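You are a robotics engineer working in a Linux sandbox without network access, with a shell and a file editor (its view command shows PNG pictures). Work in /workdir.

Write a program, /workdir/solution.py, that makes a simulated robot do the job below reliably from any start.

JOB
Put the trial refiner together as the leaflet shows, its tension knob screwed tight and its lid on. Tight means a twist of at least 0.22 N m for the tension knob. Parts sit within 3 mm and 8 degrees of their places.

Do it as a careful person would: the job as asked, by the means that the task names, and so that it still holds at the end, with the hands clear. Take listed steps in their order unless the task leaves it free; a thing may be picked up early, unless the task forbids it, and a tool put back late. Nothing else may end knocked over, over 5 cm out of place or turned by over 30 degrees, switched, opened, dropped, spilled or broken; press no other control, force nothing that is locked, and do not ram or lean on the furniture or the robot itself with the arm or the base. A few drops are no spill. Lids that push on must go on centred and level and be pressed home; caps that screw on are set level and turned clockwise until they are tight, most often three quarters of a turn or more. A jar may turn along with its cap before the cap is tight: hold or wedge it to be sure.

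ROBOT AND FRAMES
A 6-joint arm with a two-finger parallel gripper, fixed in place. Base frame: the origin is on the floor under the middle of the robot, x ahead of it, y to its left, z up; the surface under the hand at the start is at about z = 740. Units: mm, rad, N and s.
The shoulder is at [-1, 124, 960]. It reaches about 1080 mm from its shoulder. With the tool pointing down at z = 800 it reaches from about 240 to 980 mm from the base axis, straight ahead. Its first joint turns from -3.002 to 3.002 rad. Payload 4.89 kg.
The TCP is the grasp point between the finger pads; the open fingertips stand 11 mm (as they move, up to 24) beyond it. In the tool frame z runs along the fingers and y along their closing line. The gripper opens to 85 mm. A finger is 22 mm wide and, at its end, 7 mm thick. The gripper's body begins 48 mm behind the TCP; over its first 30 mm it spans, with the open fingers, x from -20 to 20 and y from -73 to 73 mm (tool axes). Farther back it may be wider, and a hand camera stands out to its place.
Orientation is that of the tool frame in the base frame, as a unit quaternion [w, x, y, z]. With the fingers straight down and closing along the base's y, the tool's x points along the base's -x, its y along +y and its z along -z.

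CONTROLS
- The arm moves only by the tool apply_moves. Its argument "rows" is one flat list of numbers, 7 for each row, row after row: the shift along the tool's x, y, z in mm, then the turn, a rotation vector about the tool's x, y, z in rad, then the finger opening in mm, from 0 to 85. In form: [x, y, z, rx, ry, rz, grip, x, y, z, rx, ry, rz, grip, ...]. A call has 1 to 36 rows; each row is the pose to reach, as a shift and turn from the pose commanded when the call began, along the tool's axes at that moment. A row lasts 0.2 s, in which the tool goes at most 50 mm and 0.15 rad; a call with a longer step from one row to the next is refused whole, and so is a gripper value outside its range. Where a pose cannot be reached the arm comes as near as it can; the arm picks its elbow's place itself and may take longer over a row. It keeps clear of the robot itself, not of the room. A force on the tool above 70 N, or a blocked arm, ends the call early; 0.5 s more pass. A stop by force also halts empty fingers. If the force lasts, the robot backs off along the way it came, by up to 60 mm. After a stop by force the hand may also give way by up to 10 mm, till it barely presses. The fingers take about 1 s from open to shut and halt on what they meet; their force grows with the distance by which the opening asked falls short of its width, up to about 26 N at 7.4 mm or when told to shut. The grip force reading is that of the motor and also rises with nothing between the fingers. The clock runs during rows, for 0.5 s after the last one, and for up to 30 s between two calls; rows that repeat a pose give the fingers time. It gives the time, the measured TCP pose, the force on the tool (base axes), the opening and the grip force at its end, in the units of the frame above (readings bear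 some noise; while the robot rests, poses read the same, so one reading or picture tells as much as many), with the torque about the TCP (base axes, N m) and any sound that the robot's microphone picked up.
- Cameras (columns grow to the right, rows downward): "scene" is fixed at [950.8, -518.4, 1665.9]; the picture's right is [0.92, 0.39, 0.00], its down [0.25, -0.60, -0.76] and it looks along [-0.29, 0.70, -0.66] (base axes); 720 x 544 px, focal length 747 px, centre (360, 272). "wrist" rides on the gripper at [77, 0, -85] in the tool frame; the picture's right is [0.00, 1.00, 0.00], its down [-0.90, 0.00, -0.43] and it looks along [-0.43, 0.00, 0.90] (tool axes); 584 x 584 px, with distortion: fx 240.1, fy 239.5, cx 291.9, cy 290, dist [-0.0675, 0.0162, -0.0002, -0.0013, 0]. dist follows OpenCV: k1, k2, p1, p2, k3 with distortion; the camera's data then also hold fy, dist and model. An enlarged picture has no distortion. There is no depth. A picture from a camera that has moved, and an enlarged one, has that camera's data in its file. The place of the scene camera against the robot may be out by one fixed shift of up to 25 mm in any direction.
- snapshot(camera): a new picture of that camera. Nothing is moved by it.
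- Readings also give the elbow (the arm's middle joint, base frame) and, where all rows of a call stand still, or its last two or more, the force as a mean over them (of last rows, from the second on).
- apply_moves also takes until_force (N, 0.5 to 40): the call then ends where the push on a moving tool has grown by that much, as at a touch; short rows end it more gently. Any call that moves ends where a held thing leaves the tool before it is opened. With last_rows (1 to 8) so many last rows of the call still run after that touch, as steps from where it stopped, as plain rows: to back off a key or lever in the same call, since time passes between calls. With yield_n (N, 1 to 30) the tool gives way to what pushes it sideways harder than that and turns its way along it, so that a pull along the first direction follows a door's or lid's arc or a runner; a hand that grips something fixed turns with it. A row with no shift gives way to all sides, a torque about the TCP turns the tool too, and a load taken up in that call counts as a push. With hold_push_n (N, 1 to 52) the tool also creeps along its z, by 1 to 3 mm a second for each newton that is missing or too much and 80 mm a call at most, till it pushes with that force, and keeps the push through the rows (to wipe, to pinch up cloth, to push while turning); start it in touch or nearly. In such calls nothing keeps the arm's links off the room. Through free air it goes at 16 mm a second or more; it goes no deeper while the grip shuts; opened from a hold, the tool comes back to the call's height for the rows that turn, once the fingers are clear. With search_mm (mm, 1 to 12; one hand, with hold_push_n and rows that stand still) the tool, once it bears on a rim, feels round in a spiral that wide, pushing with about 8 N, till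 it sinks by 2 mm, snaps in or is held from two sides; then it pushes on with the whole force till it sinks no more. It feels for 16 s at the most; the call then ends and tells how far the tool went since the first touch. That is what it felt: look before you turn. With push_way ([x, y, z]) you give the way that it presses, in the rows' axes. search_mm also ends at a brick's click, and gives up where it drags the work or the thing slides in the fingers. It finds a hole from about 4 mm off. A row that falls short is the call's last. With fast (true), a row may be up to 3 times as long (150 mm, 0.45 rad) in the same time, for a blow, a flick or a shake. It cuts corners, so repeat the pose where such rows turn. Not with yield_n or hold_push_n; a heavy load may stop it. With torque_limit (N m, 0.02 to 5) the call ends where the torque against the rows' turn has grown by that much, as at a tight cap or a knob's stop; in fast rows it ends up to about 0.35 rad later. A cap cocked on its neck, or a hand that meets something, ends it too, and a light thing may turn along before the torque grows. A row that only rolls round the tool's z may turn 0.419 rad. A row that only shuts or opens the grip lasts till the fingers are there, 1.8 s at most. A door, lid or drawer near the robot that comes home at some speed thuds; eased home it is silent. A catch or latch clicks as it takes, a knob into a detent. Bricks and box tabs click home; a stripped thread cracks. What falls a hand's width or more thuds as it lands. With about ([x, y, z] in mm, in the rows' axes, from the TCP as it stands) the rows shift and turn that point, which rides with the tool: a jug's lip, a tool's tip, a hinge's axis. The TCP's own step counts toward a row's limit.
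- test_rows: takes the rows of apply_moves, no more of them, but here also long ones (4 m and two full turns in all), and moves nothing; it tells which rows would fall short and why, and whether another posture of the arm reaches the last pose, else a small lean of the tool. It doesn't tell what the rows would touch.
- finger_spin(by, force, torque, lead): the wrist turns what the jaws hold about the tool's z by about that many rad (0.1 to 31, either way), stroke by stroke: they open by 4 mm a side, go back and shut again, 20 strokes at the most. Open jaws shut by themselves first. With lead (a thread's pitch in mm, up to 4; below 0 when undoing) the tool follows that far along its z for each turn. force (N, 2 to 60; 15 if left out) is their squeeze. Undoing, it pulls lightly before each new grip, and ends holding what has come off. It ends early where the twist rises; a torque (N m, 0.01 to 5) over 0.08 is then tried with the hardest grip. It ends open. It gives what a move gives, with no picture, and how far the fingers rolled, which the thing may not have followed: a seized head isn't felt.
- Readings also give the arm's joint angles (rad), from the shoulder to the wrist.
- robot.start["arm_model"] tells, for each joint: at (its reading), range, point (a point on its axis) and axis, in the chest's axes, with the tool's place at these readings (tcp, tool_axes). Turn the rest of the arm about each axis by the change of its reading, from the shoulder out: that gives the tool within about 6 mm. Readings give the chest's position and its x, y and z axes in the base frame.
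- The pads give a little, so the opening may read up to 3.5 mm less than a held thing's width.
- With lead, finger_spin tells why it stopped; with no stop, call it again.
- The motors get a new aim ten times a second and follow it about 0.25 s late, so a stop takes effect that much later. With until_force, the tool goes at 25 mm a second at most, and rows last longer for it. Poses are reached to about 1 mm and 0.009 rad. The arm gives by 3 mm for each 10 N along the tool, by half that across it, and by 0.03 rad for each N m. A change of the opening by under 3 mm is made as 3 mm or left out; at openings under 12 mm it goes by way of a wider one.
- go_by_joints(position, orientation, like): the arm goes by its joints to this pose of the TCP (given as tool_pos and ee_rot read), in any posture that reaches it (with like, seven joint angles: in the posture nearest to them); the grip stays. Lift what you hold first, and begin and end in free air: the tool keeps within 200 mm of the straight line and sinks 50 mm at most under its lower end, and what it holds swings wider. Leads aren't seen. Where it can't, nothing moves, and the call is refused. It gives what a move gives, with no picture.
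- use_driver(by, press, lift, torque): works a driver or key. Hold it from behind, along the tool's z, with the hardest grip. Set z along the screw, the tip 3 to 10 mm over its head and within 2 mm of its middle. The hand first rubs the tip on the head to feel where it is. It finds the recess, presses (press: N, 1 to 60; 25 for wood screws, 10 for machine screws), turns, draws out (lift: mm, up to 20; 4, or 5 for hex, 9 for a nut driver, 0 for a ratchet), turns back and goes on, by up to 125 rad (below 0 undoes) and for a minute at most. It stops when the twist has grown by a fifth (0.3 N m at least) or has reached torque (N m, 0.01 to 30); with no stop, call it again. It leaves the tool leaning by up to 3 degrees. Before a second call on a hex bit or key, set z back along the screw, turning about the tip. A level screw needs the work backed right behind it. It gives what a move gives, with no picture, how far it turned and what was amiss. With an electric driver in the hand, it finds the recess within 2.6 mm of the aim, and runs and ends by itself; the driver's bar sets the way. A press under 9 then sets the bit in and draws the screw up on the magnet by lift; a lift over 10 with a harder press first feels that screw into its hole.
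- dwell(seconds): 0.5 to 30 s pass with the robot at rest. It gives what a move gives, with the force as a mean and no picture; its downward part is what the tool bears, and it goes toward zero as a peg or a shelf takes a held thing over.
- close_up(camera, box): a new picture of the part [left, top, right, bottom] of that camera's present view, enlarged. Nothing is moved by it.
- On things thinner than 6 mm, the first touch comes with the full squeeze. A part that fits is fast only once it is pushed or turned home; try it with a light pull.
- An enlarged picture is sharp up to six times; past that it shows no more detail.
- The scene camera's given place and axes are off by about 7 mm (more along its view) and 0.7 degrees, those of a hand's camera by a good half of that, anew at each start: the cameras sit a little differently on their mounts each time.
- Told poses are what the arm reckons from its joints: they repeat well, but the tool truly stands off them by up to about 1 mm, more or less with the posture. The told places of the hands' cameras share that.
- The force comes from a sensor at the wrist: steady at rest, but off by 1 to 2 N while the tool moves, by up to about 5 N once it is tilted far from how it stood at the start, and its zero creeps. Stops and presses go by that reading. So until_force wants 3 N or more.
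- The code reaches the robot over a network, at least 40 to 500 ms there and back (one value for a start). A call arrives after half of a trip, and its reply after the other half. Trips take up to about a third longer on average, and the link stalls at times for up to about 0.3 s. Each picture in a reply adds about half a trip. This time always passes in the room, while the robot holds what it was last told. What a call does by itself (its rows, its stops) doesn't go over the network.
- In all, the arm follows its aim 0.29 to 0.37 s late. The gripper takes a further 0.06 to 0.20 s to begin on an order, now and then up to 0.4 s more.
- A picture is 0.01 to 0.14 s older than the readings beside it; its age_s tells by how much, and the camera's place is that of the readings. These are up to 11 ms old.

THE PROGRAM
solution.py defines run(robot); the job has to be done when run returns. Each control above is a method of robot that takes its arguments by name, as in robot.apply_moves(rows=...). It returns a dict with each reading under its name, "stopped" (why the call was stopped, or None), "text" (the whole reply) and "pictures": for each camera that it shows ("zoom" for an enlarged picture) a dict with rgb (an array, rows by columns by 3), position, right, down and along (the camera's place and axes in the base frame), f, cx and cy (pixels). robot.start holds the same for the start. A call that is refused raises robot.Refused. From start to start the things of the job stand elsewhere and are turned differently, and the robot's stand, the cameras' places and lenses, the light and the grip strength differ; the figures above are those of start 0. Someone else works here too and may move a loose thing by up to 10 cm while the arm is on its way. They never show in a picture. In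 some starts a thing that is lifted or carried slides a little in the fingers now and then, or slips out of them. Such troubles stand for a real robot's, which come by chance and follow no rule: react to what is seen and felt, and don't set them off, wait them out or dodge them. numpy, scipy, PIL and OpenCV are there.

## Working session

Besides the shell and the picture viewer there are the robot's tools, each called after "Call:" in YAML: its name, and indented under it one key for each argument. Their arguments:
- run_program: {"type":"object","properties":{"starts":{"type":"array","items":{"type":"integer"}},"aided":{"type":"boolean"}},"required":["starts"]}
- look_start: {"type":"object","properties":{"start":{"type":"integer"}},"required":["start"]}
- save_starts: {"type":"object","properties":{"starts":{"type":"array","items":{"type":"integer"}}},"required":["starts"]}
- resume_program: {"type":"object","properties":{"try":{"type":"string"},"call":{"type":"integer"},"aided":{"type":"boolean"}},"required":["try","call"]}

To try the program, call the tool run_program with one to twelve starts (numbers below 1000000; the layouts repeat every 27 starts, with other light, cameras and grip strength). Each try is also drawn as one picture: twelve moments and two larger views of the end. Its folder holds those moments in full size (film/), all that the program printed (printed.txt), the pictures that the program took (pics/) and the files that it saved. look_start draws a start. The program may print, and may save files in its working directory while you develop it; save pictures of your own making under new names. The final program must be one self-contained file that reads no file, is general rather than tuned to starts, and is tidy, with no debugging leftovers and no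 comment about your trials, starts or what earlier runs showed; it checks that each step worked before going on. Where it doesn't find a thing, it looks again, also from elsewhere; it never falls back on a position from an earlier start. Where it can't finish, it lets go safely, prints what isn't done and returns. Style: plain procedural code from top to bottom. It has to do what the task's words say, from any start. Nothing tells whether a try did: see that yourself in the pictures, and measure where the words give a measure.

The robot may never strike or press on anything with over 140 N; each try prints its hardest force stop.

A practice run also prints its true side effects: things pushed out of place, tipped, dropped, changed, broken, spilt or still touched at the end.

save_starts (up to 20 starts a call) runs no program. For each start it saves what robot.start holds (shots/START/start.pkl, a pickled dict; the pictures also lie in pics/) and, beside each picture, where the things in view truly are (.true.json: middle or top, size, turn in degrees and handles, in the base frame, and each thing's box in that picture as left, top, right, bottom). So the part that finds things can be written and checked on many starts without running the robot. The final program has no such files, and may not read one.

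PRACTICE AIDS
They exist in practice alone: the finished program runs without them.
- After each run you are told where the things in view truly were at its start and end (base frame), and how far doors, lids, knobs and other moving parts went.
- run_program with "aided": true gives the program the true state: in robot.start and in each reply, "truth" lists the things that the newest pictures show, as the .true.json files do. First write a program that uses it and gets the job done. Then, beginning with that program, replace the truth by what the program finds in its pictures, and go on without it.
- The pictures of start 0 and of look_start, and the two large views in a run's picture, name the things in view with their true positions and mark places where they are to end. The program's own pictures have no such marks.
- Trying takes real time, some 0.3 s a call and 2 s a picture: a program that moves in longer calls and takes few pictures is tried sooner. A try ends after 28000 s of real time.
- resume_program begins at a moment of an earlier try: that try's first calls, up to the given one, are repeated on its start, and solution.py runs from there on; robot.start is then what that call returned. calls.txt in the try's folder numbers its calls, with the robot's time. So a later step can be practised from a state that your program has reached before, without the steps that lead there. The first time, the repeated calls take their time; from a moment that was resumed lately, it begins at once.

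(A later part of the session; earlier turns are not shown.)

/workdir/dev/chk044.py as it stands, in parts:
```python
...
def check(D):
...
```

Call:
run_program:
  starts: [349,350,351,352,353,354,355,356]
  aided: false

```text
start 349: the program ran to its end; ended at 1597 s after 629 calls; force stops 0; side effects: none; picture: runs/053_start349/film.png
truly, at the start (base frame, mm): trial refiner base middle [509.0, 549.0, 829.0], turned -53.0 degrees; refiner drum middle [293.0, 668.0, 778.0], turned -45.0 degrees; spindle seal middle [148.0, 783.0, 743.0], turned -162.0 degrees; stone carrier middle [613.0, 288.0, 749.0], turned -138.0 degrees; granite roller middle [653.0, 442.0, 770.0], turned -10.0 degrees; drum wiper middle [675.0, 639.0, 746.0], turned -112.0 degrees; granite roller middle [801.0, 224.0, 778.0], turned 83.0 degrees; drum wiper middle [735.0, 144.0, 746.0], turned -170.0 degrees; pressure block middle [884.0, 474.0, 747.0], turned -4.0 degrees; tension spring middle [314.0, 517.0, 753.0], turned -32.0 degrees; spring collar middle [800.0, 230.0, 744.0], turned -9.0 degrees; drum lid middle [392.0, 916.0, 754.0], turned 44.0 degrees; tension knob middle [469.0, 772.0, 755.0], turned 37.0 degrees
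truly, at the end (base frame, mm): trial refiner base middle [509.0, 549.0, 829.0], turned -53.0 degrees; refiner drum middle [509.0, 548.0, 848.0], turned -66.0 degrees; spindle seal middle [510.0, 549.0, 835.0], turned 157.0 degrees; stone carrier middle [509.0, 549.0, 847.0], turned -53.0 degrees; granite roller middle [536.0, 512.0, 850.0], turned -55.0 degrees; drum wiper middle [556.0, 583.0, 848.0], turned -54.0 degrees; granite roller middle [483.0, 585.0, 850.0], turned 127.0 degrees; drum wiper middle [463.0, 514.0, 848.0], turned -53.0 degrees; pressure block middle [509.0, 549.0, 863.0], turned -54.0 degrees; tension spring middle [508.0, 549.0, 882.0], turned -39.0 degrees; spring collar middle [508.0, 548.0, 899.0], turned 27.0 degrees; drum lid middle [508.0, 548.0, 894.0], turned 27.0 degrees; tension knob middle [509.0, 549.0, 918.0], turned -10.0 degrees; leaflet middle [805.0, 753.0, 873.0], turned -46.0 degrees; draining board middle [778.0, 438.0, 752.0], turned -45.0 degrees
The drum: it is not where it was measured.
The carrier: it has slipped out of the fingers.
The wiper: it is not where it was measured.
The wiper: it has turned in the fingers.
The wiper: it has slipped out of the fingers.
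The wiper: it does not go down into its place.
The block: it has slipped out of the fingers.
The lid: it has slipped out of the fingers.
All parts are fitted; the knob bore a twist of 0.45 N m.

start 350: the program ran to its end; ended at 1073 s after 407 calls; force stops 0; side effects: none; picture: runs/053_start350/film.png
truly, at the start (base frame, mm): trial refiner base middle [484.0, 343.0, 829.0], turned -48.0 degrees; refiner drum middle [238.0, 417.0, 778.0], turned -50.0 degrees; spindle seal middle [259.0, 644.0, 743.0], turned -17.0 degrees; stone carrier middle [564.0, 89.0, 749.0], turned -31.0 degrees; granite roller middle [658.0, 390.0, 770.0], turned 148.0 degrees; drum wiper middle [704.0, -62.0, 750.0], turned 154.0 degrees; granite roller middle [894.0, 295.0, 770.0], turned 128.0 degrees; drum wiper middle [747.0, 34.0, 746.0], turned 119.0 degrees; pressure block middle [848.0, -8.0, 747.0], turned -55.0 degrees; tension spring middle [307.0, 676.0, 753.0], turned -138.0 degrees; spring collar middle [694.0, -51.0, 744.0], turned -94.0 degrees; drum lid middle [397.0, 573.0, 754.0], turned -43.0 degrees; tension knob middle [53.0, 560.0, 755.0], turned 122.0 degrees
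truly, at the end (base frame, mm): trial refiner base middle [484.0, 343.0, 829.0], turned -48.0 degrees; refiner drum middle [484.0, 343.0, 848.0], turned -84.0 degrees; spindle seal middle [483.0, 344.0, 835.0], turned -42.0 degrees; stone carrier middle [484.0, 343.0, 847.0], turned -48.0 degrees; granite roller middle [514.0, 310.0, 850.0], turned 130.0 degrees; drum wiper middle [528.0, 383.0, 848.0], turned -48.0 degrees; granite roller middle [454.0, 377.0, 850.0], turned 130.0 degrees; drum wiper middle [441.0, 304.0, 848.0], turned -48.0 degrees; pressure block middle [484.0, 344.0, 863.0], turned -48.0 degrees; tension spring middle [484.0, 344.0, 883.0], turned -175.0 degrees; spring collar middle [483.0, 343.0, 899.0], turned -51.0 degrees; drum lid middle [484.0, 343.0, 894.0], turned -61.0 degrees; tension knob middle [484.0, 343.0, 918.0], turned 63.0 degrees; leaflet middle [723.0, 621.0, 873.0], turned -48.0 degrees; draining board middle [742.0, 191.0, 752.0], turned -45.0 degrees
All parts are fitted; the knob bore a twist of 0.43 N m.

start 351: the program ran to its end; ended at 1229 s after 430 calls; force stops 0; side effects: none; picture: runs/053_start351/film.png
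truly, at the start (base frame, mm): trial refiner base middle [613.0, 510.0, 829.0], turned 135.0 degrees; refiner drum middle [324.0, 656.0, 778.0], turned 136.0 degrees; spindle seal middle [148.0, 793.0, 743.0], turned 49.0 degrees; stone carrier middle [663.0, 260.0, 749.0], turned -44.0 degrees; granite roller middle [491.0, 375.0, 770.0], turned 168.0 degrees; drum wiper middle [769.0, 93.0, 746.0], turned 138.0 degrees; granite roller middle [837.0, 145.0, 770.0], turned 139.0 degrees; drum wiper middle [977.0, 409.0, 746.0], turned 9.0 degrees; pressure block middle [789.0, 555.0, 747.0], turned 10.0 degrees; tension spring middle [169.0, 696.0, 753.0], turned -102.0 degrees; spring collar middle [735.0, 164.0, 744.0], turned 160.0 degrees; drum lid middle [531.0, 752.0, 754.0], turned -48.0 degrees; tension knob middle [448.0, 907.0, 755.0], turned -121.0 degrees
truly, at the end (base frame, mm): trial refiner base middle [613.0, 510.0, 829.0], turned 135.0 degrees; refiner drum middle [613.0, 509.0, 848.0], turned 120.0 degrees; spindle seal middle [613.0, 510.0, 835.0], turned 10.0 degrees; stone carrier middle [613.0, 510.0, 847.0], turned -45.0 degrees; granite roller middle [580.0, 543.0, 850.0], turned 134.0 degrees; drum wiper middle [655.0, 551.0, 848.0], turned -45.0 degrees; granite roller middle [644.0, 478.0, 850.0], turned 134.0 degrees; drum wiper middle [571.0, 469.0, 848.0], turned -46.0 degrees; pressure block middle [613.0, 509.0, 862.0], turned 132.0 degrees; tension spring middle [612.0, 509.0, 882.0], turned -150.0 degrees; spring collar middle [613.0, 509.0, 899.0], turned -176.0 degrees; drum lid middle [613.0, 509.0, 894.0], turned -54.0 degrees; tension knob middle [613.0, 510.0, 918.0], turned 146.0 degrees; draining board middle [848.0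, 368.0, 752.0], turned -45.0 degrees; leaflet middle [925.0, 692.0, 873.0], turned -49.0 degrees
All parts are fitted; the knob bore a twist of 0.44 N m.

start 352: the program ran to its end; ended at 1320 s after 471 calls; force stops 0; side effects: none; picture: runs/053_start352/film.png
truly, at the start (base frame, mm): trial refiner base middle [418.0, -414.0, 829.0], turned -44.0 degrees; refiner drum middle [517.0, -173.0, 778.0], turned -130.0 degrees; spindle seal middle [607.0, 38.0, 743.0], turned -89.0 degrees; stone carrier middle [174.0, -456.0, 749.0], turned -135.0 degrees; granite roller middle [393.0, -685.0, 770.0], turned 111.0 degrees; drum wiper middle [86.0, -633.0, 746.0], turned -44.0 degrees; granite roller middle [269.0, -825.0, 770.0], turned 171.0 degrees; drum wiper middle [56.0, -558.0, 746.0], turned 109.0 degrees; pressure block middle [60.0, -708.0, 747.0], turned 6.0 degrees; tension spring middle [752.0, -234.0, 753.0], turned -94.0 degrees; spring collar middle [94.0, -792.0, 744.0], turned 24.0 degrees; drum lid middle [647.0, -343.0, 754.0], turned -135.0 degrees; tension knob middle [789.0, -400.0, 755.0], turned 98.0 degrees
truly, at the end (base frame, mm): trial refiner base middle [418.0, -414.0, 829.0], turned -44.0 degrees; refiner drum middle [419.0, -413.0, 848.0], turned -158.0 degrees; spindle seal middle [418.0, -413.0, 835.0], turned -123.0 degrees; stone carrier middle [419.0, -414.0, 847.0], turned -45.0 degrees; granite roller middle [451.0, -446.0, 850.0], turned 134.0 degrees; drum wiper middle [460.0, -371.0, 848.0], turned -44.0 degrees; granite roller middle [386.0, -381.0, 850.0], turned 134.0 degrees; drum wiper middle [378.0, -455.0, 848.0], turned 136.0 degrees; pressure block middle [419.0, -414.0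, 863.0], turned 135.0 degrees; tension spring middle [418.0, -414.0, 882.0], turned -127.0 degrees; spring collar middle [418.0, -413.0, 899.0], turned 54.0 degrees; drum lid middle [419.0, -414.0, 894.0], turned -150.0 degrees; tension knob middle [418.0, -414.0, 918.0], turned -10.0 degrees; leaflet middle [626.0, -671.0, 873.0], turned -137.0 degrees; draining board middle [262.0, -672.0, 752.0], turned -135.0 degrees
The wiper: it has turned in the fingers.
All parts are fitted; the knob bore a twist of 0.53 N m.

start 353: the program ran to its end; ended at 1099 s after 417 calls; force stops 0; side effects: none; picture: runs/053_start353/film.png
truly, at the start (base frame, mm): trial refiner base middle [552.0, -422.0, 829.0], turned -127.0 degrees; refiner drum middle [646.0, -179.0, 778.0], turned -134.0 degrees; spindle seal middle [744.0, -89.0, 743.0], turned 75.0 degrees; stone carrier middle [313.0, -518.0, 749.0], turned -129.0 degrees; granite roller middle [562.0, -654.0, 770.0], turned -69.0 degrees; drum wiper middle [158.0, -629.0, 746.0], turned -61.0 degrees; granite roller middle [460.0, -767.0, 770.0], turned -63.0 degrees; drum wiper middle [514.0, -845.0, 746.0], turned -94.0 degrees; pressure block middle [242.0, -841.0, 747.0], turned 17.0 degrees; tension spring middle [829.0, -69.0, 753.0], turned 79.0 degrees; spring collar middle [67.0, -629.0, 744.0], turned -64.0 degrees; drum lid middle [816.0, -346.0, 754.0], turned -135.0 degrees; tension knob middle [882.0, -222.0, 755.0], turned -104.0 degrees
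truly, at the end (base frame, mm): trial refiner base middle [552.0, -422.0, 829.0], turned -127.0 degrees; refiner drum middle [552.0, -422.0, 848.0], turned -169.0 degrees; spindle seal middle [552.0, -423.0, 835.0], turned 38.0 degrees; stone carrier middle [552.0, -422.0, 847.0], turned -126.0 degrees; granite roller middle [579.0, -386.0, 850.0], turned -128.0 degrees; drum wiper middle [505.0, -387.0, 848.0], turned -127.0 degrees; granite roller middle [526.0, -458.0, 850.0], turned -128.0 degrees; drum wiper middle [599.0, -457.0, 848.0], turned -126.0 degrees; pressure block middle [552.0, -423.0, 863.0], turned 54.0 degrees; tension spring middle [551.0, -422.0, 882.0], turned 40.0 degrees; spring collar middle [551.0, -423.0, 899.0], turned -13.0 degrees; drum lid middle [551.0, -423.0, 894.0], turned -157.0 degrees; tension knob middle [552.0, -422.0, 918.0], turned -150.0 degrees; draining board middle [403.0, -672.0, 752.0], turned -135.0 degrees; leaflet middle [767.0, -712.0, 873.0], turned -135.0 degrees
The wiper: it has slipped out of the fingers.
All parts are fitted; the knob bore a twist of 0.48 N m.

start 354: the program ran to its end; ended at 1278 s after 491 calls; force stops 0; side effects: none; picture: runs/053_start354/film.png
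truly, at the start (base frame, mm): trial refiner base middle [672.0, -372.0, 829.0], turned -135.0 degrees; refiner drum middle [558.0, -172.0, 778.0], turned -144.0 degrees; spindle seal middle [732.0, -110.0, 743.0], turned -92.0 degrees; stone carrier middle [289.0, -402.0, 749.0], turned -149.0 degrees; granite roller middle [514.0, -539.0, 778.0], turned 51.0 degrees; drum wiper middle [152.0, -673.0, 746.0], turned 139.0 degrees; granite roller middle [477.0, -747.0, 770.0], turned 180.0 degrees; drum wiper middle [479.0, -424.0, 746.0], turned -110.0 degrees; pressure block middle [191.0, -548.0, 747.0], turned -84.0 degrees; tension spring middle [656.0, -45.0, 753.0], turned 92.0 degrees; spring collar middle [241.0, -642.0, 744.0], turned -58.0 degrees; drum lid middle [923.0, -276.0, 754.0], turned 59.0 degrees; tension knob middle [811.0, 51.0, 755.0], turned -65.0 degrees
truly, at the end (base frame, mm): trial refiner base middle [672.0, -372.0, 829.0], turned -135.0 degrees; refiner drum middle [672.0, -372.0, 848.0], turned -158.0 degrees; spindle seal middle [672.0, -372.0, 835.0], turned -112.0 degrees; stone carrier middle [673.0, -372.0, 847.0], turned 45.0 degrees; granite roller middle [704.0, -341.0, 850.0], turned -136.0 degrees; drum wiper middle [630.0, -330.0, 848.0], turned 46.0 degrees; granite roller middle [641.0, -404.0, 850.0], turned 43.0 degrees; drum wiper middle [714.0, -413.0, 848.0], turned 44.0 degrees; pressure block middle [673.0, -372.0, 863.0], turned 45.0 degrees; tension spring middle [672.0, -372.0, 882.0], turned 68.0 degrees; spring collar middle [672.0, -372.0, 899.0], turned 11.0 degrees; drum lid middle [673.0, -373.0, 894.0], turned 45.0 degrees; tension knob middle [672.0, -372.0, 918.0], turned -155.0 degrees; leaflet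 middle [774.0, -619.0, 873.0], turned -139.0 degrees
The drum: it is not where it was measured.
The wiper: it has turned in the fingers.
The spring: it has slipped out of the fingers.
The collar: it has slipped out of the fingers.
All parts are fitted; the knob bore a twist of 0.45 N m.

start 355: the program ran to its end; ended at 1438 s after 529 calls; force stops 0; side effects: none; picture: runs/053_start355/film.png
truly, at the start (base frame, mm): trial refiner base middle [759.0, -75.0, 829.0], turned -97.0 degrees; refiner drum middle [675.0, 186.0, 778.0], turned -86.0 degrees; spindle seal middle [657.0, 381.0, 743.0], turned -27.0 degrees; stone carrier middle [679.0, -294.0, 749.0], turned -92.0 degrees; granite roller middle [937.0, -20.0, 770.0], turned 15.0 degrees; drum wiper middle [807.0, -312.0, 754.0], turned 99.0 degrees; granite roller middle [761.0, -448.0, 770.0], turned -23.0 degrees; drum wiper middle [960.0, -296.0, 746.0], turned -13.0 degrees; pressure block middle [648.0, -510.0, 747.0], turned 6.0 degrees; tension spring middle [579.0, 378.0, 753.0], turned 65.0 degrees; spring collar middle [573.0, -435.0, 744.0], turned 173.0 degrees; drum lid middle [895.0, 184.0, 754.0], turned -87.0 degrees; tension knob middle [821.0, 391.0, 755.0], turned -1.0 degrees
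truly, at the end (base frame, mm): trial refiner base middle [759.0, -75.0, 829.0], turned -97.0 degrees; refiner drum middle [758.0, -75.0, 848.0], turned -107.0 degrees; spindle seal middle [759.0, -76.0, 835.0], turned -62.0 degrees; stone carrier middle [758.0, -76.0, 847.0], turned -97.0 degrees; granite roller middle [764.0, -31.0, 850.0], turned 81.0 degrees; drum wiper middle [817.0, -83.0, 848.0], turned 84.0 degrees; granite roller middle [753.0, -120.0, 850.0], turned -99.0 degrees; drum wiper middle [699.0, -68.0, 848.0], turned -97.0 degrees; pressure block middle [759.0, -76.0, 863.0], turned -97.0 degrees; tension spring middle [759.0, -75.0, 882.0], turned 10.0 degrees; spring collar middle [758.0, -75.0, 899.0], turned -167.0 degrees; drum lid middle [759.0, -76.0, 894.0], turned -109.0 degrees; tension knob middle [759.0, -75.0, 918.0], turned -57.0 degrees; draining board middle [860.0, -340.0, 752.0], turned -90.0 degrees; leaflet middle [1120.0, -139.0, 873.0], turned -89.0 degrees
The roller: it is not where it was measured.
The wiper: it does not go down into its place.
All parts are fitted; the knob bore a twist of 0.44 N m.

start 356: the program ran to its end; ended at 1232 s after 483 calls; force stops 0; side effects: none; picture: runs/053_start356/film.png
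truly, at the start (base frame, mm): trial refiner base middle [463.0, 533.0, 829.0], turned -48.0 degrees; refiner drum middle [241.0, 642.0, 778.0], turned -39.0 degrees; spindle seal middle [92.0, 846.0, 743.0], turned -70.0 degrees; stone carrier middle [543.0, 324.0, 749.0], turned -49.0 degrees; granite roller middle [660.0, 484.0, 778.0], turned -45.0 degrees; drum wiper middle [697.0, 245.0, 746.0], turned -167.0 degrees; granite roller middle [653.0, 608.0, 770.0], turned 155.0 degrees; drum wiper middle [676.0, 370.0, 749.0], turned 45.0 degrees; pressure block middle [787.0, 190.0, 747.0], turned -101.0 degrees; tension spring middle [57.0, 750.0, 753.0], turned 59.0 degrees; spring collar middle [602.0, 203.0, 744.0], turned -152.0 degrees; drum lid middle [412.0, 797.0, 754.0], turned -49.0 degrees; tension knob middle [201.0, 906.0, 755.0], turned 122.0 degrees
truly, at the end (base frame, mm): trial refiner base middle [463.0, 533.0, 829.0], turned -48.0 degrees; refiner drum middle [463.0, 534.0, 848.0], turned -70.0 degrees; spindle seal middle [464.0, 534.0, 835.0], turned -105.0 degrees; stone carrier middle [463.0, 533.0, 847.0], turned -48.0 degrees; granite roller middle [433.0, 567.0, 850.0], turned 130.0 degrees; drum wiper middle [420.0, 494.0, 848.0], turned 132.0 degrees; granite roller middle [493.0, 500.0, 850.0], turned 130.0 degrees; drum wiper middle [508.0, 574.0, 848.0], turned -49.0 degrees; pressure block middle [463.0, 533.0, 862.0], turned -51.0 degrees; tension spring middle [463.0, 534.0, 882.0], turned 18.0 degrees; spring collar middle [463.0, 533.0, 899.0], turned -118.0 degrees; drum lid middle [463.0, 534.0, 894.0], turned -63.0 degrees; tension knob middle [463.0, 533.0, 918.0], turned -40.0 degrees; draining board middle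 [742.0, 403.0, 752.0], turned -45.0 degrees; leaflet middle [755.0, 792.0, 873.0], turned -38.0 degrees
The wiper: it does not go down into its place.
All parts are fitted; the knob bore a twist of 0.50 N m.
```

```bash
cd /workdir; cat > dev/chk053.py <<'E'
from chk044 import check
check({
349:"509 549 829 -53|509 548 848 -66|510 549 835 157|509 549 847 -53|536 512 850 -55|556 583 848 -54|483 585 850 127|463 514 848 -53|509 549 863 -54|508 549 882 -39|508 548 899 27|508 548 894 27|509 549 918 -10",
350:"484 343 829 -48|484 343 848 -84|483 344 835 -42|484 343 847 -48|514 310 850 130|528 383 848 -48|454 377 850 130|441 304 848 -48|484 344 863 -48|484 344 883 -175|483 343 899 -51|484 343 894 -61|484 343 918 63",
351:"613 510 829 135|613 509 848 120|613 510 835 10|613 510 847 -45|580 543 850 134|655 551 848 -45|644 478 850 134|571 469 848 -46|613 509 862 132|612 509 882 -150|613 509 899 -176|613 509 894 -54|613 510 918 146",
352:"418 -414 829 -44|419 -413 848 -158|418 -413 835 -123|419 -414 847 -45|451 -446 850 134|460 -371 848 -44|386 -381 850 134|378 -455 848 136|419 -414 863 135|418 -414 882 -127|418 -413 899 54|419 -414 894 -150|418 -414 918 -10",
353:"552 -422 829 -127|552 -422 848 -169|552 -423 835 38|552 -422 847 -126|579 -386 850 -128|505 -387 848 -127|526 -458 850 -128|599 -457 848 -126|552 -423 863 54|551 -422 882 40|551 -423 899 -13|551 -423 894 -157|552 -422 918 -150",
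354:"672 -372 829 -135|672 -372 848 -158|672 -372 835 -112|673 -372 847 45|704 -341 850 -136|630 -330 848 46|641 -404 850 43|714 -413 848 44|673 -372 863 45|672 -372 882 68|672 -372 899 11|673 -373 894 45|672 -372 918 -155",
355:"759 -75 829 -97|758 -75 848 -107|759 -76 835 -62|758 -76 847 -97|764 -31 850 81|817 -83 848 84|753 -120 850 -99|699 -68 848 -97|759 -76 863 -97|759 -75 882 10|758 -75 899 -167|759 -76 894 -109|759 -75 918 -57",
356:"463 533 829 -48|463 534 848 -70|464 534 835 -105|463 533 847 -48|433 567 850 130|420 494 848 132|493 500 850 130|508 574 848 -49|463 533 862 -51|463 534 882 18|463 533 899 -118|463 534 894 -63|463 533 918 -40",
})
E
(cd dev; python chk053.py)
md5sum solution.py runs/05[123]_start*/solution.py | cut -c1-32 | sort | uniq -c
cat runs/05[123]_start*/printed.txt | sed -E 's/^The [a-z]+: //; s/[0-9.]+ N m/X/' | sort | uniq -c
echo "starts with a slip: $(grep -l slipped runs/05[123]_start*/printed.txt | wc -l)"
grep -ho "[0-9.]* N m" runs/05[123]_start*/printed.txt | sort | sed -n '1p;$p'
python - <<'E'
from PIL import Image
import glob
fs=[sorted(glob.glob(f'runs/05[23]_start{s}/film/*'))[-1] for s in range(340,357)]
w,h=400,250
sheet=Image.new('RGB',(w*5,h*4))
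for k,f in enumerate(fs): sheet.paste(Image.open(f).convert('RGB').resize((w,h)),(k%5*w,k//5*h))
sheet.save('/tmp/ends052.png')
E
```

```text
349 worst 1.7 mm (wiper)  worst 2 deg (roller) dru 1.0 sea 1.0 car 0.0 rol 1.1 wip 1.7 rol 1.1 wip 1.5 blo 0.0 spr 1.0 col 1.4 lid 1.4 kno 0.0
350 worst 1.4 mm (spring)  worst 2 deg (roller) dru 0.0 sea 1.4 car 0.0 rol 0.5 wip 0.3 rol 0.6 wip 1.3 blo 1.0 spr 1.4 col 1.0 lid 0.0 kno 0.0
351 worst 1.7 mm (roller)  worst 3 deg (block) dru 1.0 sea 0.0 car 0.0 rol 1.7 wip 0.9 rol 0.8 wip 0.9 blo 1.4 spr 1.4 col 1.0 lid 1.0 kno 0.0
352 worst 2.0 mm (wiper)  worst 2 deg (roller) dru 1.4 sea 1.0 car 1.0 rol 1.0 wip 0.9 rol 1.8 wip 2.0 blo 1.0 spr 0.0 col 1.0 lid 1.0 kno 0.0
353 worst 1.4 mm (lid)  worst 1 deg (wiper) dru 0.0 sea 1.0 car 0.0 rol 0.1 wip 0.8 rol 1.1 wip 0.8 blo 1.0 spr 1.0 col 1.4 lid 1.4 kno 0.0
354 worst 1.4 mm (lid)  worst 2 deg (roller) dru 0.0 sea 0.0 car 1.0 rol 0.8 wip 0.1 rol 0.8 wip 0.9 blo 1.0 spr 0.0 col 0.0 lid 1.4 kno 0.0
355 worst 1.4 mm (carrier)  worst 2 deg (roller) dru 1.0 sea 1.0 car 1.4 rol 0.8 wip 1.2 rol 0.6 wip 1.2 blo 1.0 spr 0.0 col 1.0 lid 1.0 kno 0.0
356 worst 1.6 mm (wiper)  worst 3 deg (block) dru 1.0 sea 1.4 car 0.0 rol 0.6 wip 1.3 rol 0.5 wip 1.6 blo 1.0 spr 1.0 col 0.0 lid 1.0 kno 0.0
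     28 d265f87ed1655e7e2cfe8e8101b09535
     27 All parts are fitted; the knob bore a twist of X.
      5 it does not go down into its place.
     19 it has slipped out of the fingers.
      4 it has turned in the fingers.
      1 it is not in the fingers, which read 0.0 mm.
     10 it is not where it was measured.
starts with a slip: 10
0.42 N m
0.53 N m
```

View /tmp/ends052.png

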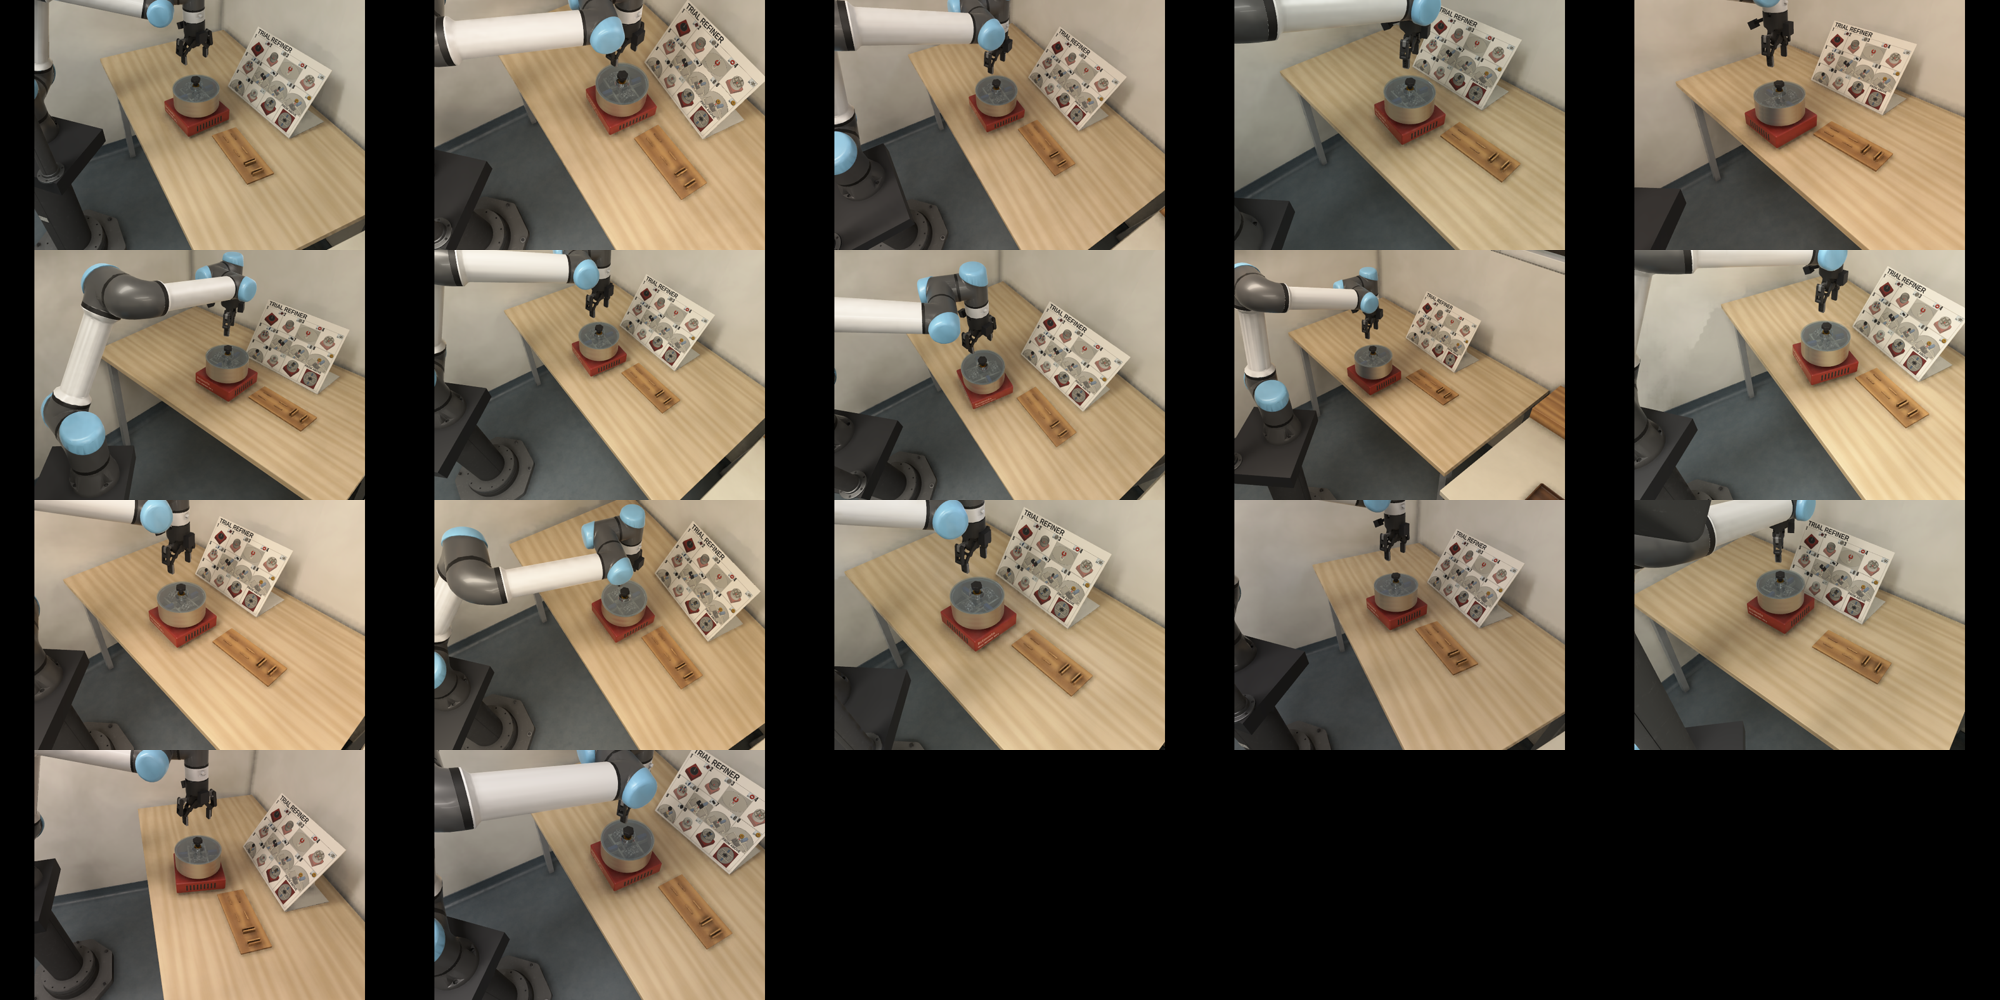

